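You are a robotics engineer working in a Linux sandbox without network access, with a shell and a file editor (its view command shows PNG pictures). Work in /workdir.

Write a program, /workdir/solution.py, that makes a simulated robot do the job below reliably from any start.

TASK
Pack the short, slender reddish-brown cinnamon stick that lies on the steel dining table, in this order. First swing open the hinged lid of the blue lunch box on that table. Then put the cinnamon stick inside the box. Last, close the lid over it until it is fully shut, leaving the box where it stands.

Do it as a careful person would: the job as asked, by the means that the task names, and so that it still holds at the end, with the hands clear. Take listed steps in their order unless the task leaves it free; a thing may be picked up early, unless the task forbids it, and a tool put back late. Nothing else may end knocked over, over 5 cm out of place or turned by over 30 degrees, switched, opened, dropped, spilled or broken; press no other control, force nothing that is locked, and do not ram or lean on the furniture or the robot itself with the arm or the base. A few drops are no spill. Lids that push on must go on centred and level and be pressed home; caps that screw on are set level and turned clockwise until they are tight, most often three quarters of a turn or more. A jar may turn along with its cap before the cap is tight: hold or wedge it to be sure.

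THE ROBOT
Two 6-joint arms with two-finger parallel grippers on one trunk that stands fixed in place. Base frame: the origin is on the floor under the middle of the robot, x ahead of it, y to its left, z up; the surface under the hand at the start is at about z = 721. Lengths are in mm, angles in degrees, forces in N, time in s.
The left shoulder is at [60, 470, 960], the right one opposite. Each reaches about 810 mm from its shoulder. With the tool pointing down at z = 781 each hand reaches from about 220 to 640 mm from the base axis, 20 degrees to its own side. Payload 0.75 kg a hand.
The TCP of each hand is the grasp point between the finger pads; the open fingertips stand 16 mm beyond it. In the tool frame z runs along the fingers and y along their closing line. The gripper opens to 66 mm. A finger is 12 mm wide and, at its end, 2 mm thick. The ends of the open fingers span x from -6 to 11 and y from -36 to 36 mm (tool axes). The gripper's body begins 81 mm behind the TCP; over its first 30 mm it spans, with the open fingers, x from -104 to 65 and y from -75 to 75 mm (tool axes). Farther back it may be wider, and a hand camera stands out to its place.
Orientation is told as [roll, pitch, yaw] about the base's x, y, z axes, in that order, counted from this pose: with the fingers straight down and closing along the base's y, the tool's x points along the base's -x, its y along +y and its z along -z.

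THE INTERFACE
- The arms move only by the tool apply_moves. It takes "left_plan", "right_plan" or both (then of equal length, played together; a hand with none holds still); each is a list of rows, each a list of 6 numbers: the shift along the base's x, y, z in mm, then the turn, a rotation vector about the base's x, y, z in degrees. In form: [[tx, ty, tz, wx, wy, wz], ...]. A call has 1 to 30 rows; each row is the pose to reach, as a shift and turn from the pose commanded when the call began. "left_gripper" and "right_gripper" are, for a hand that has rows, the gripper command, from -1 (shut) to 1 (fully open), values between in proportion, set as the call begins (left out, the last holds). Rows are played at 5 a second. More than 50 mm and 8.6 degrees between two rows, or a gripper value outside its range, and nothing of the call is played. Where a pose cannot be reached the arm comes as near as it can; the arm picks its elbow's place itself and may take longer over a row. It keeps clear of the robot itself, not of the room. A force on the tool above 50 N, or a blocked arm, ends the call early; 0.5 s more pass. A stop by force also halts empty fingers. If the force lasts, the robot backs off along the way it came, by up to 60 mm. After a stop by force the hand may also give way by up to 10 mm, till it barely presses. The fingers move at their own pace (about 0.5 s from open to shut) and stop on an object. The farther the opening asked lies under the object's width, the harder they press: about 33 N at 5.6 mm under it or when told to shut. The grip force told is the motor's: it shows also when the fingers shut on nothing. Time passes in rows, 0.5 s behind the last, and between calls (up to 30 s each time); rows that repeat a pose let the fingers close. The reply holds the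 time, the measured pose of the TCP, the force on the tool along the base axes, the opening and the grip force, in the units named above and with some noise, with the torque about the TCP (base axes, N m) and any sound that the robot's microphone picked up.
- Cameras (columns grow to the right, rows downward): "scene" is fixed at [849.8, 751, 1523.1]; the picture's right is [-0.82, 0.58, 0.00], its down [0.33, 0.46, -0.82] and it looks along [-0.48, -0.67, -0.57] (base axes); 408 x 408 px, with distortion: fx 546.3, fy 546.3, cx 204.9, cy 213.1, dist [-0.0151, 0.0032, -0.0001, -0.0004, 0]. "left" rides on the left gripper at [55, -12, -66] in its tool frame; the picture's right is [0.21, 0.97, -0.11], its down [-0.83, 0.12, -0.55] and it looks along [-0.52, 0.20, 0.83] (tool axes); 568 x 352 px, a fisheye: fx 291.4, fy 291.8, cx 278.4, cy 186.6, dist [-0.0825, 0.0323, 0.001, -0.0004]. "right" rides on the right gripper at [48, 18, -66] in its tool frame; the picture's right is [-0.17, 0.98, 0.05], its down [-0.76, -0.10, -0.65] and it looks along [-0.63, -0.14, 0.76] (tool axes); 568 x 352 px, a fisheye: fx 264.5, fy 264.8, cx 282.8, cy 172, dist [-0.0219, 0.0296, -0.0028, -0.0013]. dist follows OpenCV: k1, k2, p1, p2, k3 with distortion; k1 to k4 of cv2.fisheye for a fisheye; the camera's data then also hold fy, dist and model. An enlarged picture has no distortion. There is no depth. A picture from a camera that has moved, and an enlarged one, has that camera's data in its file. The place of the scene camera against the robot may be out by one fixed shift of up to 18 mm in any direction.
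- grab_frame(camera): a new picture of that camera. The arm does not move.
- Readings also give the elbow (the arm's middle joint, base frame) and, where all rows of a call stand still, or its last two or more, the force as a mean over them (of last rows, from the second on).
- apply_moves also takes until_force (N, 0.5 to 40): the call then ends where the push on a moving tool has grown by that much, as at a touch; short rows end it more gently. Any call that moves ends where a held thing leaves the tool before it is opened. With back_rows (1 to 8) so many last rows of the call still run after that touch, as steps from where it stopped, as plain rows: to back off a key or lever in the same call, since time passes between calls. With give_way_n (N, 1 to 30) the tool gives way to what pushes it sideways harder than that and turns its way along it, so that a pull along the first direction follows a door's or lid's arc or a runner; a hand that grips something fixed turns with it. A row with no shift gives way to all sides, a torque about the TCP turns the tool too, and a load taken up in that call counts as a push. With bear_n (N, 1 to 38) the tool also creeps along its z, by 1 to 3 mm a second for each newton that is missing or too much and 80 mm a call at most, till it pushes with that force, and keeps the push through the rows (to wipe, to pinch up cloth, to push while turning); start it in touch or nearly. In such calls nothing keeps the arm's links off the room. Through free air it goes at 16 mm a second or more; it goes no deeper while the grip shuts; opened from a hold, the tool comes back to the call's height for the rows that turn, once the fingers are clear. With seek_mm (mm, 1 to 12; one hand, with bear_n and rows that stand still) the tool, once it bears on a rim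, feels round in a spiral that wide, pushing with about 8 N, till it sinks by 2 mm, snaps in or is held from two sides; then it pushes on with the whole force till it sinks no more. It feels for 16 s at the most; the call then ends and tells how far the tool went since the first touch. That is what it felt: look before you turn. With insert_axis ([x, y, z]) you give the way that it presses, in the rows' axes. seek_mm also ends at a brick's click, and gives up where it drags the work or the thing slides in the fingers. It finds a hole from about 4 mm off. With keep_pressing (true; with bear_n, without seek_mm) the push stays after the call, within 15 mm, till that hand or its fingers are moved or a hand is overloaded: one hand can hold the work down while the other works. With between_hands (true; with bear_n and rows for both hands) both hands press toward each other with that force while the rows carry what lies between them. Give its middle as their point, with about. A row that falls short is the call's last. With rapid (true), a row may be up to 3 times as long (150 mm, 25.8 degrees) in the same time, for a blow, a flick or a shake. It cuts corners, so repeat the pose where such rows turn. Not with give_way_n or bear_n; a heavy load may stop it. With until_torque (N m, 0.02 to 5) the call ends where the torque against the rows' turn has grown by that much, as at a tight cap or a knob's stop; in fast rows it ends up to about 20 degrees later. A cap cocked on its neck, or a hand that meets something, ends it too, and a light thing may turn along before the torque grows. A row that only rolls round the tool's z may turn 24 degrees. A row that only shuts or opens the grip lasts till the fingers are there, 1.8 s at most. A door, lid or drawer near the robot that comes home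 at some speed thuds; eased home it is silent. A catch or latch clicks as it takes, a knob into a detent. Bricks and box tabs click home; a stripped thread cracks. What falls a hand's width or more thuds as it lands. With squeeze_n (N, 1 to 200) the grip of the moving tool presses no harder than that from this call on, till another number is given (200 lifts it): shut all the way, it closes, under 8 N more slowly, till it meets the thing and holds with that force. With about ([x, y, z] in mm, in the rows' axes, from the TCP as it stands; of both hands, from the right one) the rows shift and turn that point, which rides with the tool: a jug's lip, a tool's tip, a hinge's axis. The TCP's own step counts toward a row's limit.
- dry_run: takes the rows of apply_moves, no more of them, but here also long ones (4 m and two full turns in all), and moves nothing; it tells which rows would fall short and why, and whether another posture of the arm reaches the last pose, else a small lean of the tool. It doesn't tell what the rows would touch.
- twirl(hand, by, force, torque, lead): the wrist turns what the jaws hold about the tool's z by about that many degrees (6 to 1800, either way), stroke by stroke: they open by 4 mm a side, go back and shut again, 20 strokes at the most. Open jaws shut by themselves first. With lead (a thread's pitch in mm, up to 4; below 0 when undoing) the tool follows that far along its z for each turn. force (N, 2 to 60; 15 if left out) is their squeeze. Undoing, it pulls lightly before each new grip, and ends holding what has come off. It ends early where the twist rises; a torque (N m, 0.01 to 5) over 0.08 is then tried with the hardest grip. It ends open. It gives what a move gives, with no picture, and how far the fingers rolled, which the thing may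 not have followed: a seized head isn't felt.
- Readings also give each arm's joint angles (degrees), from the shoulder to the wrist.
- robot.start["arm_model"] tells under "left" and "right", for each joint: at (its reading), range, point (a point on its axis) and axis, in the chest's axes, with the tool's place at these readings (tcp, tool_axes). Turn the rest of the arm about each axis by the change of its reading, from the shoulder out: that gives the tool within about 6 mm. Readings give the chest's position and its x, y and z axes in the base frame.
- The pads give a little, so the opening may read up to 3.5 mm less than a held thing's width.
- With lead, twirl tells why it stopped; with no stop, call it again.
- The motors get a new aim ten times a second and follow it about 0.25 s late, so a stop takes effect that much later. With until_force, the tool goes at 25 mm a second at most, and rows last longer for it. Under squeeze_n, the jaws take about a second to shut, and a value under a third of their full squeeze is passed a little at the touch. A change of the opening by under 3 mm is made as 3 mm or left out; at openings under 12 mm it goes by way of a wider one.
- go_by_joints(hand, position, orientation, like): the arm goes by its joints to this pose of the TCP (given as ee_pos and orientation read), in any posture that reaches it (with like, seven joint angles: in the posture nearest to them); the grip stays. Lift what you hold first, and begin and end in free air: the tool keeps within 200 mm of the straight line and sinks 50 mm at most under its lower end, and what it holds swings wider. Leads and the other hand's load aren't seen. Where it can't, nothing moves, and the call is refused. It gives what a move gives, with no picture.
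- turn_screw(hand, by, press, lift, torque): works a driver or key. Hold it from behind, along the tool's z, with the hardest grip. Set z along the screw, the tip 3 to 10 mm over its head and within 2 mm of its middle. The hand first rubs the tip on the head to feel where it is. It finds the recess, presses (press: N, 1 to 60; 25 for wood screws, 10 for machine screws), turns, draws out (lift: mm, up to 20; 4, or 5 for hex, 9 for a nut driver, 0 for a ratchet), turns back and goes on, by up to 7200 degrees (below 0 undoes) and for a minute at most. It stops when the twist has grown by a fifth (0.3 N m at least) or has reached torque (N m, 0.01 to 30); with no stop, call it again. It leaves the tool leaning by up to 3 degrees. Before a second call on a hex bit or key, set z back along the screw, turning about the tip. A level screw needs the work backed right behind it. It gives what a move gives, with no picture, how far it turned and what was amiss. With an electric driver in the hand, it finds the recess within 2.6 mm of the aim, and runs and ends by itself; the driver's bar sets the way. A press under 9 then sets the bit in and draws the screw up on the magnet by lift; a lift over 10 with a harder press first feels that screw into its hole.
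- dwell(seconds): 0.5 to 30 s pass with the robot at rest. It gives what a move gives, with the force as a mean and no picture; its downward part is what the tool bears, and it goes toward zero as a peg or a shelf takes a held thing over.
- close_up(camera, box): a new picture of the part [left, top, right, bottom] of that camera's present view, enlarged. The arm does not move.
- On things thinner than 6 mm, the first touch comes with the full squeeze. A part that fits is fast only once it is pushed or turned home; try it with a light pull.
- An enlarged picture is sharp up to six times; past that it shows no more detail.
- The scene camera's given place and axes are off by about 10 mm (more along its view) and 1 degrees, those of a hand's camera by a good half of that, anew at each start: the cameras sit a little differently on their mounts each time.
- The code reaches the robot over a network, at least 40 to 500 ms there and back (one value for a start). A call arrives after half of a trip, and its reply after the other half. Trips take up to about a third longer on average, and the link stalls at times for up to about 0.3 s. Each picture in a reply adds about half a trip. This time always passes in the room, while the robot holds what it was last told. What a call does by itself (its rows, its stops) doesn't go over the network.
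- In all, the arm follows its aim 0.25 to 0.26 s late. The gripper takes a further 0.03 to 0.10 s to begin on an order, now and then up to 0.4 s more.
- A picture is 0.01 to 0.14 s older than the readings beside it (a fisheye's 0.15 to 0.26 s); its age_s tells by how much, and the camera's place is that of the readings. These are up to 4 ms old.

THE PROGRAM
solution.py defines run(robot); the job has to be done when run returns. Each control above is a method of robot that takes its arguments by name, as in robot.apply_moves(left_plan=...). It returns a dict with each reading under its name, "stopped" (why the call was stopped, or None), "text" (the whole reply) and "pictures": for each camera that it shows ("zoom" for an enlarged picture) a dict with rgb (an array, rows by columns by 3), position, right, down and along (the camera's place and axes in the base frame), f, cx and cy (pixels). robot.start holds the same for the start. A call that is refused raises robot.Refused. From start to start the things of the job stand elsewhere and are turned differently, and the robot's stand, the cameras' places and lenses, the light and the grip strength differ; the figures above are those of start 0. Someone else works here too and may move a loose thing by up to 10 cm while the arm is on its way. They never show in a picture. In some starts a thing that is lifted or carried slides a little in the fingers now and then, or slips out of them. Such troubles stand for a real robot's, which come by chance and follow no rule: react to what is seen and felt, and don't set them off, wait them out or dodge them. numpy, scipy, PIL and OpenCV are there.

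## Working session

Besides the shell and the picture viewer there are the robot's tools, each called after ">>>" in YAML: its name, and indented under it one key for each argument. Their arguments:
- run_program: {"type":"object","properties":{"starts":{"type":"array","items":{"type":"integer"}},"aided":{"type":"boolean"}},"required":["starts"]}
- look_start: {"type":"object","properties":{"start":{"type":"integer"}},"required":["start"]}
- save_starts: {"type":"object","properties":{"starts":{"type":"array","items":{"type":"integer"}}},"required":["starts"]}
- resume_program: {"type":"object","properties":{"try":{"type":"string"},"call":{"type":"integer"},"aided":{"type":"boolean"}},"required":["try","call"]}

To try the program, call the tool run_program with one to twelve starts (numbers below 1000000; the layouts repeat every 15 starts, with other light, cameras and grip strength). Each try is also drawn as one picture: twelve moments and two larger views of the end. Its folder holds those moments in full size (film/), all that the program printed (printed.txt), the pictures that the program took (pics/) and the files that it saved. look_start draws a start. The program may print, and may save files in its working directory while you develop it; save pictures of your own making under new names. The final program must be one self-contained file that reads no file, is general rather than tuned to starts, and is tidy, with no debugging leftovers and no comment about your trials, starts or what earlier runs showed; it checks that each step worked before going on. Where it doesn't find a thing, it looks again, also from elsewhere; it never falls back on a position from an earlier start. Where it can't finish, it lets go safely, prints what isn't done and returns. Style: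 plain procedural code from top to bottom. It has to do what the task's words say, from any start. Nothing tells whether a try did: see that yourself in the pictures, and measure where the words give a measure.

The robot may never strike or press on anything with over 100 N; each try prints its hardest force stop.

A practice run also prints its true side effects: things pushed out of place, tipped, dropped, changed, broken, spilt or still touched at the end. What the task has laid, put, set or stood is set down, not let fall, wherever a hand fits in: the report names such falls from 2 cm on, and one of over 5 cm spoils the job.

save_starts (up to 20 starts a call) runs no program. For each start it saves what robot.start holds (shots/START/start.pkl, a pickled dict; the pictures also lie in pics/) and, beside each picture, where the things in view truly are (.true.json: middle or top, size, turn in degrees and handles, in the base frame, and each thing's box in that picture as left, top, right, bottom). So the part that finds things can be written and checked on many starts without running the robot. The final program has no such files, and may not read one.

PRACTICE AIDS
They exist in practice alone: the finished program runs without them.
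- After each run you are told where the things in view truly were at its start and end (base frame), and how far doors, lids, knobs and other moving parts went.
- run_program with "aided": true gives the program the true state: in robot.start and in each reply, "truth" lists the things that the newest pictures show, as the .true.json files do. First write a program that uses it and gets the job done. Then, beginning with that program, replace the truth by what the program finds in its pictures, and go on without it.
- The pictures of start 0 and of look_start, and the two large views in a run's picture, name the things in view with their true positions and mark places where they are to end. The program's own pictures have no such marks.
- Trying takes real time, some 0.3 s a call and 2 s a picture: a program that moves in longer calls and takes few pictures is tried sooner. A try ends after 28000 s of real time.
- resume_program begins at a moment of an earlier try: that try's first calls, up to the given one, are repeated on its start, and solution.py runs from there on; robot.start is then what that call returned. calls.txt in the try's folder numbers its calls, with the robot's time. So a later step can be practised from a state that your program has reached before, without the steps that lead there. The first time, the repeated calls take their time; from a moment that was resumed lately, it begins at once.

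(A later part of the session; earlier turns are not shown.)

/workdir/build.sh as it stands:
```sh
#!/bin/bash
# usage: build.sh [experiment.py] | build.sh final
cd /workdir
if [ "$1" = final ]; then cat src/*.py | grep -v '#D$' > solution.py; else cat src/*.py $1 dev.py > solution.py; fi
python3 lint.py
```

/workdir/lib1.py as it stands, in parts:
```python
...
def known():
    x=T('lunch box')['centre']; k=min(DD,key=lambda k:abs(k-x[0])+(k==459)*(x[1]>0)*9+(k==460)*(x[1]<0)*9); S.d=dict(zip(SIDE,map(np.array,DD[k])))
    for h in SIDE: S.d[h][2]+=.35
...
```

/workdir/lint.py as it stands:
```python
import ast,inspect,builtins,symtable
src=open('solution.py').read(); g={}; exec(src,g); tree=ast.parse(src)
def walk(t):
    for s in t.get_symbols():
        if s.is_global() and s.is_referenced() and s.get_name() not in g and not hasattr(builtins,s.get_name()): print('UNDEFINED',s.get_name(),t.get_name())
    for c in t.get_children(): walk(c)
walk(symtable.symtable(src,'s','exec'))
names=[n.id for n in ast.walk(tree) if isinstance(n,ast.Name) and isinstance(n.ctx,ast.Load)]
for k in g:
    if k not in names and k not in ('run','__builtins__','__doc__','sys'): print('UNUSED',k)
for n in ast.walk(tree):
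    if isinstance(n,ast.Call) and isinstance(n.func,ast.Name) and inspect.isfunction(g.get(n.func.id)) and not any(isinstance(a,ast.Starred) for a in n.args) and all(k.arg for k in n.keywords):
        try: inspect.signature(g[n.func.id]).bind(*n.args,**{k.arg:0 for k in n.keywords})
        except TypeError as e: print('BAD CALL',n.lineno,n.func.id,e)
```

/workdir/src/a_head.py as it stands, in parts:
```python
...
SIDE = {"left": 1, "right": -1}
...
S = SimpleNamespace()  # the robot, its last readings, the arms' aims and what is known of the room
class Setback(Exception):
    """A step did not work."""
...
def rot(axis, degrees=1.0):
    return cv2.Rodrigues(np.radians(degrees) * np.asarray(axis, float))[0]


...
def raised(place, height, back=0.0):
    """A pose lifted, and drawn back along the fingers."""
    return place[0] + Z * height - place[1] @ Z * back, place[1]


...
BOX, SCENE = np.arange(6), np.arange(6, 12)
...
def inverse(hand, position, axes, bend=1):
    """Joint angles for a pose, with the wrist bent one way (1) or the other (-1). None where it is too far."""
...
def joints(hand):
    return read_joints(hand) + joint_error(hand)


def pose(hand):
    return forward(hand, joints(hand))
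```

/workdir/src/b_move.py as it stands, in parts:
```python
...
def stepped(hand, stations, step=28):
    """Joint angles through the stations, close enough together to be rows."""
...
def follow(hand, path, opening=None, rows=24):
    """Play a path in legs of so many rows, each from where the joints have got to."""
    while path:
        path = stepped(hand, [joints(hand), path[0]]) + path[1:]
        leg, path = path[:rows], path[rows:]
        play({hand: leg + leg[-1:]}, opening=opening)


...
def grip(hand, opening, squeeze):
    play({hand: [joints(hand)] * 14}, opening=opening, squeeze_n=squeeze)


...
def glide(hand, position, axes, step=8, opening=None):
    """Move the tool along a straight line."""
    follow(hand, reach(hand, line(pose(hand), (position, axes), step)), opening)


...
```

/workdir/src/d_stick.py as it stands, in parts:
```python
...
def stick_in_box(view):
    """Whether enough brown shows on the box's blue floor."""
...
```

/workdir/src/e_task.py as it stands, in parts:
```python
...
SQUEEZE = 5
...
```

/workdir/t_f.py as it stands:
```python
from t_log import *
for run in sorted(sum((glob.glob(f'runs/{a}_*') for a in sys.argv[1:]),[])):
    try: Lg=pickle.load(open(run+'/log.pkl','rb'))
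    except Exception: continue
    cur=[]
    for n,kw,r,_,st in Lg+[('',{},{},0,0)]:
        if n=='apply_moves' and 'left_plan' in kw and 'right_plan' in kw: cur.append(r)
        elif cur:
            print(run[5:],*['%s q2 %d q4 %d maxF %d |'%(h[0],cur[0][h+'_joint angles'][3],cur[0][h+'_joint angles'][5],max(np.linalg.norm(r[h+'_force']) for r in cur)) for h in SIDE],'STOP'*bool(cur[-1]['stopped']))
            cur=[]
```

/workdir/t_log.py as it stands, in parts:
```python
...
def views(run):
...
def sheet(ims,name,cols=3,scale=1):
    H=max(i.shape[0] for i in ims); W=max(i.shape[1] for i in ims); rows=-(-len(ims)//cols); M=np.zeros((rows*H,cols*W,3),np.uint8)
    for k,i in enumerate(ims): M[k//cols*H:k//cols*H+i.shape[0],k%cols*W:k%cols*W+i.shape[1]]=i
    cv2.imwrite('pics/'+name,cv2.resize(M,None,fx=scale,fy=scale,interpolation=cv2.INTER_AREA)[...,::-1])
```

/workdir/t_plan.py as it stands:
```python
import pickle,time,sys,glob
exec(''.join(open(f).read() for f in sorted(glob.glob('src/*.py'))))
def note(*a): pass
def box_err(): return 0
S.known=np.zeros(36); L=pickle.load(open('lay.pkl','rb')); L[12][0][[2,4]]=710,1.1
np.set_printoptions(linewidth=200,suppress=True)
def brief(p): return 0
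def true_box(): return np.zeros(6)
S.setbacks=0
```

>>> run_program:
  starts: [300,301,302,303,304,305,306,307]

```text
start 300: the program ran to its end; ended at 549 s after 218 calls; force stops 1, the hardest at 50 N; side effects: none; picture: runs/053_start300/film.png
truly, at the start (base frame, mm): lunch box lid middle [460.0, 25.0, 785.0], turned to -0.0 degrees (shut 0.0, open 105.0); cinnamon quill middle [290.0, 5.0, 728.0], turned 71.0 degrees; chopstick middle [371.0, 296.0, 724.0], turned 1.0 degrees; chopstick middle [370.0, 310.0, 724.0], turned 1.0 degrees; lunch box middle [460.0, 28.0, 742.0], turned -6.0 degrees; used rice bowl middle [301.0, 395.0, 748.0], turned -101.0 degrees; table drawer middle [357.0, 76.0, 624.0], slid to 0.0 (shut 0.0, open 255.0)
truly, at the end (base frame, mm): lunch box lid middle [463.0, 32.0, 785.0], turned to -0.0 degrees (shut 0.0, open 105.0); cinnamon quill middle [408.0, 20.0, 732.0], turned 84.0 degrees; lunch box top [463.0, 35.0, 725.0], turned -6.0 degrees; used rice bowl middle [301.0, 395.0, 748.0], turned -101.0 degrees; chopstick middle [370.0, 310.0, 724.0], turned 1.0 degrees; chopstick middle [371.0, 296.0, 724.0], turned 1.0 degrees
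truly, parts that move: lunch box lid turns from 0 (shut) to 105 (open) degrees: -0 at the start, -0 to 105 on the way, -0 at the end; table drawer slides from 0 (shut) to 255 (open) mm: 0 at the start, 0 to 0 on the way, 0 at the end
Done: find the box and the stick
Setback: stopped in row 2 (right hand): the force on the tool passed its limit at 50 N (the readings are from after the stop); the commanded pose is now the measured one
Done: open the lid
Done: lay the stick in the box
Done: shut the lid
Done: leave the box in its place

start 301: the program ran to its end; ended at 638 s after 243 calls; force stops 0; side effects: none; picture: runs/053_start301/film.png
truly, at the start (base frame, mm): lunch box lid middle [508.0, -63.0, 786.0], turned to -0.0 degrees (shut 0.0, open 105.0); cinnamon quill middle [262.0, 42.0, 729.0], turned -127.0 degrees; chopstick middle [429.0, 109.0, 726.0], turned -4.0 degrees; chopstick middle [412.0, 176.0, 726.0], turned 10.0 degrees; used rice bowl middle [417.0, 265.0, 749.0], turned -94.0 degrees; lunch box middle [508.0, -65.0, 743.0], turned -178.0 degrees
truly, at the end (base frame, mm): lunch box lid middle [512.0, -61.0, 786.0], turned to -0.0 degrees (shut 0.0, open 105.0); used rice bowl middle [417.0, 265.0, 749.0], turned -94.0 degrees; chopstick middle [412.0, 176.0, 726.0], turned 10.0 degrees; chopstick middle [429.0, 109.0, 726.0], turned -4.0 degrees
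truly, parts that move: lunch box lid turns from 0 (shut) to 105 (open) degrees: -0 at the start, -0 to 105 on the way, -0 at the end; table drawer slides from 0 (shut) to 255 (open) mm: 0 at the start, 0 to 0 on the way, 0 at the end
Done: find the box and the stick
Done: open the lid
Done: lay the stick in the box
Done: shut the lid
Done: leave the box in its place

start 302: the program ran to its end; ended at 437 s after 213 calls; force stops 0; side effects: none; picture: runs/053_start302/film.png
truly, at the start (base frame, mm): lunch box lid middle [540.0, 90.0, 791.0], turned to -0.0 degrees (shut 0.0, open 105.0); cinnamon quill middle [339.0, 109.0, 727.0], turned -56.0 degrees; chopstick middle [400.0, 249.0, 724.0], turned 0.0 degrees; chopstick middle [400.0, 263.0, 724.0], turned 0.0 degrees; used rice bowl middle [435.0, 383.0, 748.0], turned -111.0 degrees; lunch box middle [541.0, 92.0, 744.0], turned -32.0 degrees; table drawer middle [423.0, 128.0, 624.0], slid to 0.0 (shut 0.0, open 255.0)
truly, at the end (base frame, mm): lunch box lid middle [546.0, 97.0, 791.0], turned to -0.0 degrees (shut 0.0, open 105.0); cinnamon quill middle [539.0, 102.0, 731.0], turned -30.0 degrees; used rice bowl middle [435.0, 383.0, 748.0], turned -111.0 degrees; chopstick middle [400.0, 263.0, 724.0], turned 0.0 degrees; chopstick middle [400.0, 249.0, 724.0], turned 0.0 degrees
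truly, parts that move: lunch box lid turns from 0 (shut) to 105 (open) degrees: -0 at the start, -0 to 105 on the way, -0 at the end; table drawer slides from 0 (shut) to 255 (open) mm: 0 at the start, 0 to 0 on the way, 0 at the end
Done: find the box and the stick
Done: open the lid
Done: lay the stick in the box
Done: shut the lid
Done: leave the box in its place

start 303: the program ran to its end; ended at 512 s after 248 calls; force stops 0; side effects: none; picture: runs/053_start303/film.png
truly, at the start (base frame, mm): lunch box lid middle [576.0, -82.0, 789.0], turned to -0.0 degrees (shut 0.0, open 105.0); cinnamon quill middle [361.0, -259.0, 732.0], turned -6.0 degrees; chopstick middle [416.0, 85.0, 729.0], turned -22.0 degrees; chopstick middle [458.0, 101.0, 729.0], turned -16.0 degrees; used rice bowl middle [453.0, 210.0, 753.0], turned -39.0 degrees; lunch box middle [577.0, -80.0, 746.0], turned -27.0 degrees; table drawer middle [415.0, 40.0, 629.0], slid to 0.0 (shut 0.0, open 255.0)
truly, at the end (base frame, mm): lunch box lid middle [581.0, -82.0, 789.0], turned to -0.0 degrees (shut 0.0, open 105.0); cinnamon quill middle [540.0, -63.0, 736.0], turned -55.0 degrees; used rice bowl middle [453.0, 210.0, 753.0], turned -39.0 degrees; chopstick middle [416.0, 85.0, 729.0], turned -22.0 degrees; chopstick middle [458.0, 101.0, 729.0], turned -16.0 degrees
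truly, parts that move: lunch box lid turns from 0 (shut) to 105 (open) degrees: -0 at the start, -0 to 105 on the way, -0 at the end; table drawer slides from 0 (shut) to 255 (open) mm: 0 at the start, 0 to 0 on the way, 0 at the end
Done: find the box and the stick
Done: open the lid
Done: lay the stick in the box
Done: shut the lid
Done: leave the box in its place

start 304: the program ran to its end; ended at 591 s after 276 calls; force stops 0; side effects: none; picture: runs/053_start304/film.png
truly, at the start (base frame, mm): lunch box lid middle [552.0, -23.0, 784.0], turned to -0.0 degrees (shut 0.0, open 105.0); cinnamon quill middle [343.0, 143.0, 723.0], turned 128.0 degrees; chopstick middle [400.0, 277.0, 720.0], turned -4.0 degrees; chopstick middle [401.0, 291.0, 720.0], turned -4.0 degrees; lunch box middle [555.0, -23.0, 739.0], turned -93.0 degrees; used rice bowl middle [408.0, 376.0, 744.0], turned -94.0 degrees; table drawer middle [368.0, 102.0, 620.0], slid to 0.0 (shut 0.0, open 255.0)
truly, at the end (base frame, mm): lunch box lid middle [559.0, -26.0, 784.0], turned to -0.0 degrees (shut 0.0, open 105.0); cinnamon quill middle [560.0, 25.0, 727.0], turned 52.0 degrees; used rice bowl middle [408.0, 376.0, 744.0], turned -94.0 degrees; chopstick middle [401.0, 291.0, 720.0], turned -4.0 degrees; chopstick middle [400.0, 277.0, 720.0], turned -4.0 degrees
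truly, parts that move: lunch box lid turns from 0 (shut) to 105 (open) degrees: -0 at the start, -0 to 105 on the way, -0 at the end; table drawer slides from 0 (shut) to 255 (open) mm: 0 at the start, 0 to 0 on the way, 0 at the end
Done: find the box and the stick
Done: open the lid
Done: lay the stick in the box
Done: shut the lid
Done: leave the box in its place

start 305: the program ran to its end; ended at 484 s after 234 calls; force stops 0; side effects: none; picture: runs/053_start305/film.png
truly, at the start (base frame, mm): lunch box lid middle [499.0, 86.0, 783.0], turned to -0.0 degrees (shut 0.0, open 105.0); cinnamon quill middle [312.0, -42.0, 717.0], turned -89.0 degrees; chopstick middle [400.0, 225.0, 713.0], turned 6.0 degrees; chopstick middle [398.0, 239.0, 713.0], turned 6.0 degrees; lunch box middle [502.0, 87.0, 734.0], turned -61.0 degrees; used rice bowl middle [387.0, 366.0, 737.0], turned -91.0 degrees; table drawer middle [361.0, 99.0, 613.0], slid to 0.0 (shut 0.0, open 255.0)
truly, at the end (base frame, mm): lunch box lid middle [502.0, 94.0, 783.0], turned to -0.0 degrees (shut 0.0, open 105.0); used rice bowl middle [387.0, 366.0, 737.0], turned -91.0 degrees; chopstick middle [398.0, 239.0, 713.0], turned 6.0 degrees; chopstick middle [400.0, 225.0, 713.0], turned 6.0 degrees
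truly, parts that move: lunch box lid turns from 0 (shut) to 105 (open) degrees: -0 at the start, -0 to 105 on the way, -0 at the end; table drawer slides from 0 (shut) to 255 (open) mm: 0 at the start, 0 to 0 on the way, 0 at the end
Done: find the box and the stick
Done: open the lid
Done: lay the stick in the box
Done: shut the lid
Done: leave the box in its place

start 306: the program ran to its end; ended at 588 s after 243 calls; force stops 0; side effects: none; picture: runs/053_start306/film.png
truly, at the start (base frame, mm): lunch box lid middle [347.0, 107.0, 785.0], turned to -0.0 degrees (shut 0.0, open 105.0); cinnamon quill middle [247.0, -63.0, 728.0], turned -45.0 degrees; chopstick middle [309.0, 251.0, 726.0], turned 3.0 degrees; chopstick middle [308.0, 265.0, 726.0], turned 3.0 degrees; used rice bowl middle [291.0, 376.0, 749.0], turned -93.0 degrees; lunch box middle [349.0, 107.0, 743.0], turned -87.0 degrees; table drawer middle [360.0, 132.0, 626.0], slid to 0.0 (shut 0.0, open 255.0)
truly, at the end (base frame, mm): lunch box lid middle [348.0, 112.0, 785.0], turned to -0.0 degrees (shut 0.0, open 105.0); cinnamon quill middle [370.0, 113.0, 732.0], turned 36.0 degrees; lunch box top [350.0, 112.0, 726.0], turned -86.0 degrees; used rice bowl middle [291.0, 376.0, 749.0], turned -93.0 degrees; chopstick middle [308.0, 265.0, 726.0], turned 3.0 degrees; chopstick middle [309.0, 251.0, 726.0], turned 3.0 degrees; lunch box middle [350.0, 112.0, 743.0], turned -86.0 degrees
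truly, parts that move: lunch box lid turns from 0 (shut) to 105 (open) degrees: -0 at the start, -0 to 105 on the way, -0 at the end; table drawer slides from 0 (shut) to 255 (open) mm: 0 at the start, 0 to 0 on the way, 0 at the end
Done: find the box and the stick
Done: open the lid
Done: lay the stick in the box
Done: shut the lid
Done: leave the box in its place

start 307: the program ran to its end; ended at 685 s after 266 calls; force stops 0; side effects: none; picture: runs/053_start307/film.png
truly, at the start (base frame, mm): lunch box lid middle [511.0, 223.0, 790.0], turned to -0.0 degrees (shut 0.0, open 105.0); cinnamon quill middle [310.0, 202.0, 727.0], turned 111.0 degrees; used rice bowl middle [357.0, 471.0, 748.0], turned -104.0 degrees; chopstick middle [419.0, 385.0, 724.0], turned 4.0 degrees; chopstick middle [420.0, 371.0, 724.0], turned 4.0 degrees; lunch box middle [513.0, 224.0, 743.0], turned -66.0 degrees
truly, at the end (base frame, mm): lunch box lid middle [517.0, 224.0, 790.0], turned to -0.0 degrees (shut 0.0, open 105.0); cinnamon quill middle [512.0, 242.0, 731.0], turned 113.0 degrees; used rice bowl middle [357.0, 471.0, 748.0], turned -104.0 degrees; chopstick middle [420.0, 371.0, 724.0], turned 4.0 degrees; chopstick middle [419.0, 385.0, 724.0], turned 4.0 degrees; lunch box middle [519.0, 225.0, 743.0], turned -67.0 degrees
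truly, parts that move: lunch box lid turns from 0 (shut) to 105 (open) degrees: -0 at the start, -0 to 105 on the way, -0 at the end; table drawer slides from 0 (shut) to 255 (open) mm: 0 at the start, 0 to 0 on the way, 0 at the end
Done: find the box and the stick
Done: open the lid
Done: lay the stick in the box
Done: shut the lid
Done: leave the box in its place
```

```bash
cd /workdir; cat mc1.txt; python3 t_f.py 053; grep -h "^cpu" runs/053*/log.txt
```

```text
0 [ 470.  201. -161.] 1.11 [251.  98.] catch 18 0 t 8
1 [ 571.  106. -122.] 1.0 [415.  -7.] push [-15. -19.   1.] push [-23. -11.  -5.] catch 37 b 17 t 24
2 [ 572.   87. -141.] 1.03 [334. 177.] catch 30 0 t 5
3 [ 408.   72. -119.] 0.97 [ 415. -114.] catch 17 0 t 8
4 [ 566.   10. -169.] 1.07 [311. 133.] catch 17 0 t 6
5 [ 434.    2. -173.] 1.06 [293. 171.] catch 12 0 t 7
6 [ 469.  -66. -122.] 1.13 [356.  70.] catch 27 0 t 6
7 [ 531.   -9. -133.] 1.01 [323. -13.] catch 30 0 t 6
8 [418. 224.  -7.] 1.11 [313. -45.] push [ -3. -24.  -9.] push [ 19. -28.  -8.] push [ 31. -30. -11.] catch 18 b b 7 t 211
9 [549. -91. -47.] 1.09 [405. 162.] push [-15.  12.  -5.] catch 29 handover b 10 t 35
10 [375. 116.   4.] 1.01 [ 394. -110.] push [-4. 23.  4.] push [-15.  24.   9.] catch 18 b 13 t 614
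11 [ 371.    5. -179.] 0.99 [ 407. -225.] push [35. -7. -3.] catch 10 b 5 t 168
12 [ 400.  206. -124.] 1.03 [285.  69.] catch 27 0 t 8
13 [ 548.  165. -119.] 0.98 [411.  41.] push [-25. -35.  -8.] catch 35 b 6 t 17
14 [539. -58. -28.] 1.08 [341. 114.] catch 22 0 t 7
15 [ 506.  147. -160.] 1.06 [271.  92.] catch 18 0 t 7
16 [ 476.  -26. -122.] 1.07 [249. 169.] catch 24 0 t 5
17 [ 543. -148. -130.] 1.01 [313. -50.] push [-15.  10.  -0.] catch 24 b 12 t 14
18 [ 561. -161.  -96.] 1.07 [341. -70.] push [-96.  13.   2.] push [-87.  65.  -4.] push [-66.  57. -12.] catch 34 b b 10 t 90
19 [444. -21. -13.] 0.98 [261. 113.] catch 14 0 t 8
20 [407. -12. -87.] 1.04 [ 258. -212.] catch 26 0 t 9
21 [570.  84. -49.] 1.13 [282. 158.] catch 25 0 t 5
22 [ 428. -130.  -78.] 1.05 [418. 157.] catch 50 0 t 9
23 [ 507.   69. -156.] 1.08 [ 394. -161.] catch 16 handover 0 t 12
24 [419. -38. -94.] 1.06 [345. 168.] catch 26 0 t 9
25 [483. 135. -91.] 1.03 [269.  71.] push [-43.   4. -13.] push [-54. -25. -12.] catch 26 b b 3 t 52
26 [ 458. -115.  -64.] 1.1 [341.  51.] catch 21 0 t 7
27 [ 507.  -79. -132.] 1.12 [ 383. -255.] catch 26 0 t 5
28 [ 544.  178. -161.] 0.98 [303. 169.] push [-18.  -8.   2.] push [-14. -20.  -3.] catch 20 b b 11 t 162
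29 [542. -30.  -7.] 1.13 [301. -18.] catch 16 0 t 10
30 [436.  46. -57.] 1.12 [313. -25.] catch 22 0 t 7
31 [575. -84.  -6.] 1.09 [282. -52.] catch 20 0 t 7
053_start300 l q2 77 q4 51 maxF 26 | r q2 94 q4 -16 maxF 37 | STOP
053_start301 l q2 49 q4 70 maxF 36 | r q2 102 q4 55 maxF 21 | 
053_start302 l q2 69 q4 62 maxF 20 | r q2 60 q4 40 maxF 22 | 
053_start303 l q2 59 q4 -21 maxF 26 | r q2 81 q4 -50 maxF 27 | 
053_start304 l q2 81 q4 17 maxF 45 | r q2 45 q4 -55 maxF 45 | 
053_start305 l q2 58 q4 47 maxF 38 | r q2 70 q4 45 maxF 31 | 
053_start306 l q2 122 q4 -34 maxF 36 | r q2 47 q4 -57 maxF 40 | 
053_start307 l q2 71 q4 48 maxF 33 | r q2 48 q4 47 maxF 45 | 
cpu 32.52
cpu 39.73
cpu 30.24
cpu 30.68
cpu 52.97
cpu 33.75
cpu 67.7
cpu 102.1
```

View /workdir/runs/053_start301/film.png

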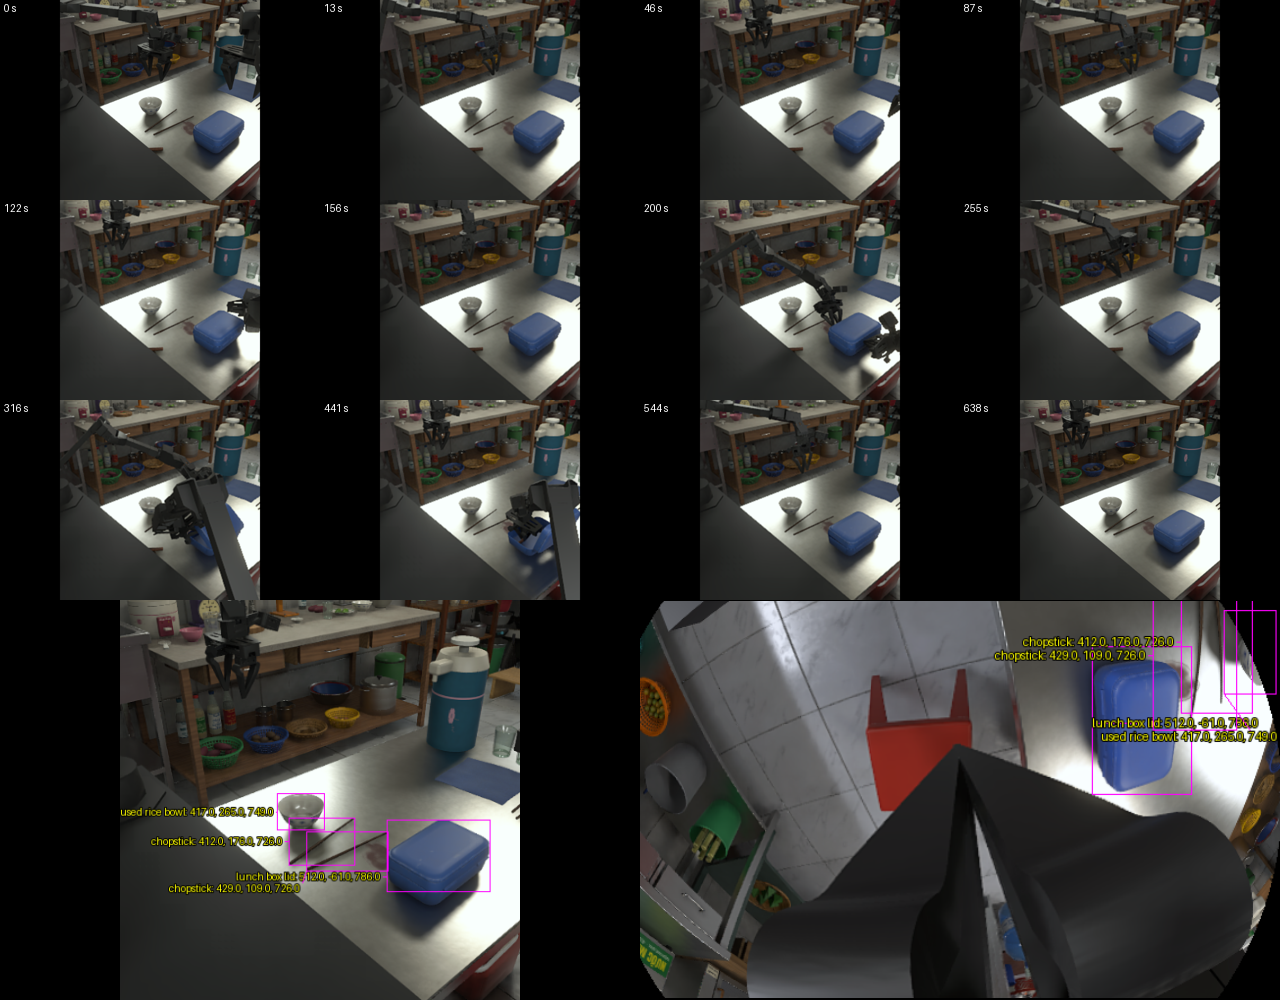

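```bash
cd /workdir && grep -n "release_catch\|SETB\|PLAN the catch\|let_go" runs/053_start300/log.txt | sed 's/  */ /g' | sed 's/ d5 [-0-9.]*//g; s/ T \[.*//' | cut -c1-220
```

```text
33:PLAN the catch {'cost': 14.0, 'front': 'right', 'end': 1, 'dip': 45, 'touch': {'slope': 8.0, 'cost': 8.0, 'how': (0, 42, 0, 0, 8)}, 'along': 33}
45:#50 release_catch/glide l [504 116 816] e [-0.2 -0.1 0.1] q [ 23 46 79 64 54 -108] F [-14 7 5] 0.0 19.9
47:#52 release_catch/glide l [502 107 785] e [-0.2 2.1 -1.6] q [ 24 50 78 65 52 -110] F [-14 8 7] 0.0 20.1
48:#53 release_catch/glide r [482 -67 772] e [ 0.6 1.1 -0.7] q [ 39 44 98 -57 -20 8] F [-8 -8 7] 32.0
50:#55 release_catch/glide r [485 -49 771] e [ 2.1 -3.3 -2.2] q [ 40 46 94 -61 -17 13] F [ -7 -11 7] 32.0
51:#56 release_catch/bear l [504 107 785] e [ 1.7 2. -1.1] q [ 24 51 77 66 52 -110] F [-4 17 7] 0.0 20.4 r [485 -48 770] e [ 1.7 -2.6 -2.4] q [ 41 46 94 -60 -17 12] F [ -2 -20 2] 32.3
52:#57 release_catch/bear l [505 108 785] e [ 2.4 3.1 -0.9] q [ 24 51 78 66 52 -110] F [-2 17 7] 0.0 20.5 r [484 -47 770] e [ 0. -1.6 -2.8] q [ 40 46 93 -70 -17 25] F [-14 -24 8] 32.3
53:#58 release_catch/bear l [505 108 785] e [ 2.4 3.1 -1. ] q [ 24 51 77 66 52 -110] F [-8 22 9] 0.0 20.3 r [485 -47 770] e [ 0.9 -1.9 -3.6] q [ 39 47 91 -81 -18 37] F [-14 -26 8] 32.3
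54:#59 release_catch/bear l [504 108 784] e [ 1.9 3.4 -2.4] q [ 24 51 77 66 52 -110] F [-11 22 8] 0.0 20.3 r [486 -48 770] e [ 0.9 -2.5 -3.8] q [ 38 47 90 -92 -20 51] F [-13 -26 7] 32.3
55:#60 release_catch/bear l [504 108 784] e [ 1.7 3.4 -2.7] q [ 24 51 78 66 52 -110] F [-11 22 7] 0.0 20.2 r [485 -48 769] e [-0.7 -2.1 -4.3] q [ 38 47 88 -99 -22 58] F [-14 -27 7] 32.0
56:#61 release_catch/bear l [504 108 784] e [ 1.7 3.4 -2.7] q [ 24 51 78 66 52 -110] F [-5 21 7] 0.0 20.4 r [487 -48 770] e [ 0.7 -2.3 -3.6] q [ 37 48 86 -105 -24 66] F [-16 -27 7] 32.6 1.6
57:#62 release_catch/bear l [504 108 784] e [ 1.7 3.4 -2.7] q [ 24 51 78 66 52 -110] F [-5 21 7] 0.0 20.5 r [489 -49 772] e [ 2.4 -3. -2.3] q [ 36 48 84 -110 -27 72] F [-18 -30 8] 32.6 2.0
58:#63 release_catch/bear l [505 109 784] e [ 1.9 3.8 -2.7] q [ 24 51 78 66 52 -110] F [-5 22 7] 0.0 20.4 r [491 -49 773] e [ 3.8 -3.3 -0.5] q [ 36 49 83 -113 -29 76] F [-18 -30 9] 32.6 1.9
59:#64 release_catch/bear l [505 109 783] e [ 2.3 3.9 -2.8] q [ 24 51 77 66 52 -110] F [-5 21 8] 0.0 20.6 r [493 -49 776] e [ 5.6 -3.6 1.9] q [ 35 50 81 -116 -32 81] F [-16 -28 9] 32.6 2.2
60:#65 release_catch/bear l [505 109 783] e [ 2.6 4.1 -2.8] q [ 24 51 77 66 52 -110] F [-4 21 7] 0.0 20.3 r [494 -50 777] e [ 6.1 -3.7 3.1] q [ 35 50 79 -118 -35 84] F [-16 -30 12] 32.6 2.2
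61:#66 release_catch/bear l [505 109 783] e [ 2.5 4. -3.1] q [ 24 51 77 66 52 -110] F [ 0 -1 0] 0.0 20.0 r [489 -48 772] e [ 0.7 -2.5 -2. ] q [ 35 51 78 -119 -36 86] F [-4 -1 2] 32.0 stopped in row 2 (right hand): the fo
62:SETBACK open_lid stopped in row 2 (right hand): the force on the tool passed its limit at 50 N (the readings are from after the stop); the commanded pose is now the measured one
63:#67 let_go/glide l [507 142 808] e [-1.2 0.3 -5.4] q [ 21 46 81 63 55 -110] F [15 -7 -9] 0.0 20.2
64:#68 let_go/grip l [507 142 808] e [0. 0. 0.1] q [ 21 46 81 63 55 -110] F [15 -8 -9] 0.0 20.5
65:#69 let_go/glide r [486 -81 800] e [-0. -0.6 -3.8] q [ 32 44 85 -120 -38 84] F [14 9 -9] 32.0
66:#70 let_go/grip r [486 -81 800] e [0. 0. 0.] q [ 32 44 85 -120 -38 84] F [14 9 -9] 32.0
```

>>> run_program:
  starts: [308,309,310,311,312,313,314]

```text
start 308: the program ran to its end; ended at 509 s after 215 calls; force stops 0; side effects: none; picture: runs/054_start308/film.png
truly, at the start (base frame, mm): lunch box lid middle [457.0, -77.0, 793.0], turned to -0.0 degrees (shut 0.0, open 105.0); cinnamon quill middle [268.0, -7.0, 730.0], turned 45.0 degrees; chopstick middle [421.0, 252.0, 726.0], turned -6.0 degrees; chopstick middle [410.0, 285.0, 726.0], turned 4.0 degrees; lunch box middle [459.0, -79.0, 746.0], turned -126.0 degrees; used rice bowl middle [378.0, 367.0, 750.0], turned -113.0 degrees; table drawer middle [404.0, 78.0, 626.0], slid to 0.0 (shut 0.0, open 255.0)
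truly, at the end (base frame, mm): lunch box lid middle [468.0, -79.0, 793.0], turned to -0.0 degrees (shut 0.0, open 105.0); cinnamon quill middle [454.0, -93.0, 734.0], turned -2.0 degrees; chopstick middle [410.0, 285.0, 726.0], turned 4.0 degrees; chopstick middle [421.0, 252.0, 726.0], turned -6.0 degrees; lunch box middle [471.0, -81.0, 746.0], turned -122.0 degrees
truly, parts that move: lunch box lid turns from 0 (shut) to 105 (open) degrees: -0 at the start, -0 to 105 on the way, -0 at the end; table drawer slides from 0 (shut) to 255 (open) mm: 0 at the start, 0 to 0 on the way, 0 at the end
Done: find the box and the stick
Done: open the lid
Done: lay the stick in the box
Done: shut the lid
Done: leave the box in its place

start 309: the program ran to its end; ended at 668 s after 281 calls; force stops 1, the hardest at 50 N; side effects: none; picture: runs/054_start309/film.png
truly, at the start (base frame, mm): lunch box lid middle [484.0, -107.0, 781.0], turned to -0.0 degrees (shut 0.0, open 105.0); cinnamon quill middle [312.0, 36.0, 723.0], turned -109.0 degrees; chopstick middle [494.0, 153.0, 720.0], turned 22.0 degrees; lunch box middle [484.0, -109.0, 738.0], turned 167.0 degrees; chopstick middle [520.0, 218.0, 720.0], turned 3.0 degrees
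truly, at the end (base frame, mm): lunch box lid middle [490.0, -97.0, 781.0], turned to -0.0 degrees (shut 0.0, open 105.0); used rice bowl middle [529.0, 317.0, 744.0], turned -55.0 degrees; chopstick middle [520.0, 218.0, 720.0], turned 3.0 degrees; chopstick middle [494.0, 153.0, 720.0], turned 22.0 degrees; lunch box middle [490.0, -99.0, 738.0], turned 168.0 degrees
truly, parts that move: lunch box lid turns from 0 (shut) to 105 (open) degrees: -0 at the start, -0 to 105 on the way, -0 at the end; table drawer slides from 0 (shut) to 255 (open) mm: 0 at the start, 0 to 0 on the way, 0 at the end
Done: find the box and the stick
Setback: stopped in row 2 (left hand): the force on the tool passed its limit at 50 N (the readings are from after the stop); the commanded pose is now the measured one
Done: open the lid
Done: lay the stick in the box
Done: shut the lid
Done: leave the box in its place

start 310: the program ran to its end; ended at 523 s after 221 calls; force stops 0; side effects: none; picture: runs/054_start310/film.png
truly, at the start (base frame, mm): lunch box lid middle [543.0, -141.0, 797.0], turned to -0.0 degrees (shut 0.0, open 105.0); cinnamon quill middle [419.0, 64.0, 732.0], turned 134.0 degrees; chopstick middle [556.0, 163.0, 729.0], turned 6.0 degrees; chopstick middle [517.0, 262.0, 729.0], turned 1.0 degrees; table drawer middle [419.0, 87.0, 629.0], slid to 0.0 (shut 0.0, open 255.0); used rice bowl middle [510.0, 356.0, 752.0], turned -124.0 degrees; lunch box middle [546.0, -139.0, 749.0], turned -48.0 degrees
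truly, at the end (base frame, mm): lunch box lid middle [551.0, -135.0, 797.0], turned to -0.0 degrees (shut 0.0, open 105.0); cinnamon quill middle [551.0, -113.0, 736.0], turned 50.0 degrees; used rice bowl middle [510.0, 356.0, 752.0], turned -124.0 degrees; chopstick middle [517.0, 262.0, 729.0], turned 1.0 degrees; lunch box middle [553.0, -133.0, 749.0], turned -41.0 degrees; chopstick middle [556.0, 163.0, 729.0], turned 6.0 degrees
truly, parts that move: lunch box lid turns from 0 (shut) to 105 (open) degrees: -0 at the start, -0 to 105 on the way, -0 at the end; table drawer slides from 0 (shut) to 255 (open) mm: 0 at the start, 0 to 0 on the way, 0 at the end
Done: find the box and the stick
Done: open the lid
Done: lay the stick in the box
Done: shut the lid
Done: leave the box in its place

start 311: the program ran to its end; ended at 512 s after 234 calls; force stops 0; side effects: none; picture: runs/054_start311/film.png
truly, at the start (base frame, mm): lunch box lid middle [499.0, -25.0, 785.0], turned to -0.0 degrees (shut 0.0, open 105.0); cinnamon quill middle [331.0, 141.0, 725.0], turned 64.0 degrees; lunch box middle [499.0, -23.0, 740.0], turned 0.0 degrees; chopstick middle [478.0, 206.0, 722.0], turned -5.0 degrees; chopstick middle [474.0, 241.0, 722.0], turned 3.0 degrees; used rice bowl middle [433.0, 347.0, 746.0], turned -72.0 degrees
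truly, at the end (base frame, mm): lunch box lid middle [505.0, -26.0, 785.0], turned to -0.0 degrees (shut 0.0, open 105.0); cinnamon quill middle [458.0, -29.0, 729.0], turned 85.0 degrees; lunch box top [505.0, -23.0, 723.0], turned -2.0 degrees; used rice bowl middle [433.0, 347.0, 746.0], turned -72.0 degrees; chopstick middle [474.0, 241.0, 722.0], turned 3.0 degrees; chopstick middle [478.0, 206.0, 722.0], turned -5.0 degrees
truly, parts that move: lunch box lid turns from 0 (shut) to 105 (open) degrees: -0 at the start, -0 to 105 on the way, -0 at the end; table drawer slides from 0 (shut) to 255 (open) mm: 0 at the start, 0 to 0 on the way, 0 at the end
Done: find the box and the stick
Done: open the lid
Done: lay the stick in the box
Done: shut the lid
Done: leave the box in its place

start 312: the program ran to its end; ended at 442 s after 203 calls; force stops 0; side effects: none; picture: runs/054_start312/film.png
truly, at the start (base frame, mm): lunch box lid middle [536.0, -102.0, 780.0], turned to -0.0 degrees (shut 0.0, open 105.0); cinnamon quill middle [321.0, -83.0, 717.0], turned -171.0 degrees; chopstick middle [459.0, 164.0, 713.0], turned -16.0 degrees; chopstick middle [458.0, 217.0, 713.0], turned -13.0 degrees; lunch box middle [538.0, -100.0, 733.0], turned -53.0 degrees; table drawer middle [382.0, 85.0, 613.0], slid to 0.0 (shut 0.0, open 255.0); used rice bowl middle [552.0, 331.0, 737.0], turned -73.0 degrees
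truly, at the end (base frame, mm): lunch box lid middle [549.0, -94.0, 780.0], turned to -0.0 degrees (shut 0.0, open 105.0); cinnamon quill middle [549.0, -95.0, 721.0], turned 159.0 degrees; lunch box top [552.0, -92.0, 715.0], turned -50.0 degrees; chopstick middle [458.0, 217.0, 713.0], turned -13.0 degrees; used rice bowl middle [552.0, 331.0, 737.0], turned -73.0 degrees; chopstick middle [459.0, 164.0, 713.0], turned -16.0 degrees
truly, parts that move: lunch box lid turns from 0 (shut) to 105 (open) degrees: -0 at the start, -0 to 105 on the way, -0 at the end; table drawer slides from 0 (shut) to 255 (open) mm: 0 at the start, 0 to 0 on the way, 0 at the end
Done: find the box and the stick
Done: open the lid
Done: lay the stick in the box
Done: shut the lid
Setback: no arm reaches the box's wall
Done: leave the box in its place

start 313: the program ran to its end; ended at 517 s after 236 calls; force stops 0; side effects: none; picture: runs/054_start313/film.png
truly, at the start (base frame, mm): lunch box lid middle [490.0, -139.0, 782.0], turned to -0.0 degrees (shut 0.0, open 105.0); cinnamon quill middle [294.0, -134.0, 726.0], turned -149.0 degrees; chopstick middle [433.0, 23.0, 723.0], turned -5.0 degrees; chopstick middle [432.0, 9.0, 723.0], turned -5.0 degrees; used rice bowl middle [489.0, 130.0, 747.0], turned -87.0 degrees; lunch box middle [493.0, -138.0, 740.0], turned -69.0 degrees
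truly, at the end (base frame, mm): lunch box lid middle [484.0, -141.0, 782.0], turned to -0.0 degrees (shut 0.0, open 105.0); cinnamon quill middle [503.0, -134.0, 730.0], turned -159.0 degrees; used rice bowl middle [489.0, 130.0, 747.0], turned -87.0 degrees; lunch box middle [486.0, -140.0, 740.0], turned -70.0 degrees
truly, parts that move: lunch box lid turns from 0 (shut) to 105 (open) degrees: -0 at the start, -0 to 105 on the way, -0 at the end; table drawer slides from 0 (shut) to 255 (open) mm: 0 at the start, 0 to 0 on the way, 0 at the end
Done: find the box and the stick
Done: open the lid
Done: lay the stick in the box
Done: shut the lid
Done: leave the box in its place

start 314: the program ran to its end; ended at 549 s after 253 calls; force stops 0; side effects: none; picture: runs/054_start314/film.png
truly, at the start (base frame, mm): lunch box lid middle [348.0, -170.0, 790.0], turned to -0.0 degrees (shut 0.0, open 105.0); cinnamon quill middle [294.0, -12.0, 730.0], turned -126.0 degrees; chopstick middle [371.0, 154.0, 727.0], turned -4.0 degrees; chopstick middle [372.0, 168.0, 727.0], turned -4.0 degrees; lunch box middle [347.0, -172.0, 745.0], turned 157.0 degrees; used rice bowl middle [379.0, 253.0, 751.0], turned -94.0 degrees; table drawer middle [396.0, 31.0, 627.0], slid to 0.0 (shut 0.0, open 255.0)
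truly, at the end (base frame, mm): lunch box lid middle [349.0, -170.0, 790.0], turned to -0.0 degrees (shut 0.0, open 105.0); cinnamon quill middle [357.0, -154.0, 734.0], turned -114.0 degrees; used rice bowl middle [379.0, 253.0, 751.0], turned -94.0 degrees; lunch box middle [348.0, -173.0, 745.0], turned 158.0 degrees; chopstick middle [372.0, 168.0, 727.0], turned -4.0 degrees; chopstick middle [371.0, 154.0, 727.0], turned -4.0 degrees
truly, parts that move: lunch box lid turns from 0 (shut) to 105 (open) degrees: -0 at the start, -0 to 105 on the way, -0 at the end; table drawer slides from 0 (shut) to 255 (open) mm: 0 at the start, 0 to 0 on the way, 0 at the end
Done: find the box and the stick
Done: open the lid
Done: lay the stick in the box
Done: shut the lid
Done: leave the box in its place
```

```bash
cd /workdir && tail -8 mc1.txt; cat > x_fault.py <<'EOF'
_run = run
def experiment(robot):
    g = globals(); n = dict(carry=0, approach=0, plans=0, take=0)
    rng = np.random.default_rng(int(abs(robot.start['left_ee_pos'][0]) * 10 + robot.start['right_ee_pos'][2] * 100))
    o_carry, o_look, o_pack, o_packing = carry, look_at_lid, pack_stick, packing_plans
    when = rng.integers(1, 4)
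    def look2():
        lid = o_look(); n['approach'] += 1
        if n['approach'] == when:
            d = np.r_[rot(Z, rng.uniform(0, 360)) @ X * rng.uniform(30, 60), rng.uniform(-15, 15), 0, 0]
            S.known[BOX] += d; S.home = S.home + d; note('FAULT box', d); print('fault box', when, d.round())
        return lid
    def carry2(hand, place):
        n['carry'] += 1
        if n['carry'] == 1:
            glide(hand, *raised(pose(hand), place[0][2] - pose(hand)[0][2]))
            f = rng.uniform(.1, .55); print('fault drop', round(f, 2))
            follow(hand, stepped(hand, [joints(hand), joints(hand) * (1 - f) + f * inverse(hand, *place)], 14))
            grip(hand, 25, SQUEEZE); grip(hand, 0, SQUEEZE)
            raise Setback('FAULT drop')
        return o_carry(hand, place)
    def pack2(a):
        if a == 0:
            S.stick = S.stick + rot(Z, rng.choice([90, -90])) @ X * 80
        return o_pack(a)
    g.update(carry=carry2, look_at_lid=look2, pack_stick=pack2)
    _run(robot)
EOF
./build.sh x_fault.py; for s in 053_start301 053_start305 054_start309; do ls runs/$s/pics | tail -12 | tr '\n' ' '; echo; done; cat > t_in.py <<'EOF'
from t_log import *
ims=[]
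for run in sys.argv[1:]:
    best=None
    for k,v,T in views(run):
        if S.known[5]>90 and S.stick is None and v['camera'] in SIDE and stick_in_box(v) and best is None: best=v['rgb'].copy()
    cv2.putText(best,run,(150,30),0,.8,(255,255,0),2); ims.append(best)
sheet(ims,'a.png',3,.7)
EOF
python3 t_in.py 053_start301 053_start305 054_start309
```

```text
32 [ 378.   38. -118.] 1.08 [415. 214.] push [  6. -10.  -7.] push [16.  6. -5.] catch 17 b 9 t 28
33 [ 446.   36. -132.] 1.07 [308. 111.] catch 20 0 t 7
34 [465. 214. -32.] 1.1 [276. 166.] catch 16 0 t 5
35 [421. -14.  -7.] 0.99 [245. -38.] catch 10 0 t 7
36 [388.  -2. -41.] 1.12 [ 356. -250.] catch 17 0 t 5
37 [509.  78. -43.] 1.02 [324. 221.] catch 25 0 t 6
38 [469. -60. -24.] 1.01 [ 310. -160.] catch 16 0 t 7
39 [ 460.   23. -124.] 1.07 [ 383. -186.] catch 20 0 t 6
UNUSED experiment
235_right.json 235_right.png 251_left.json 251_left.png 256_right.json 256_right.png 269_left.json 269_left.png 275_right.json 275_right.png 284_left.json 284_left.png 
213_left.json 213_left.png 221_right.json 221_right.png 228_left.json 228_left.png 246_right.json 246_right.png 253_left.json 253_left.png 272_right.json 272_right.png 
266_right.json 266_right.png 284_left.json 284_left.png 290_right.json 290_right.png 307_left.json 307_left.png 314_right.json 314_right.png 326_left.json 326_left.png 
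```

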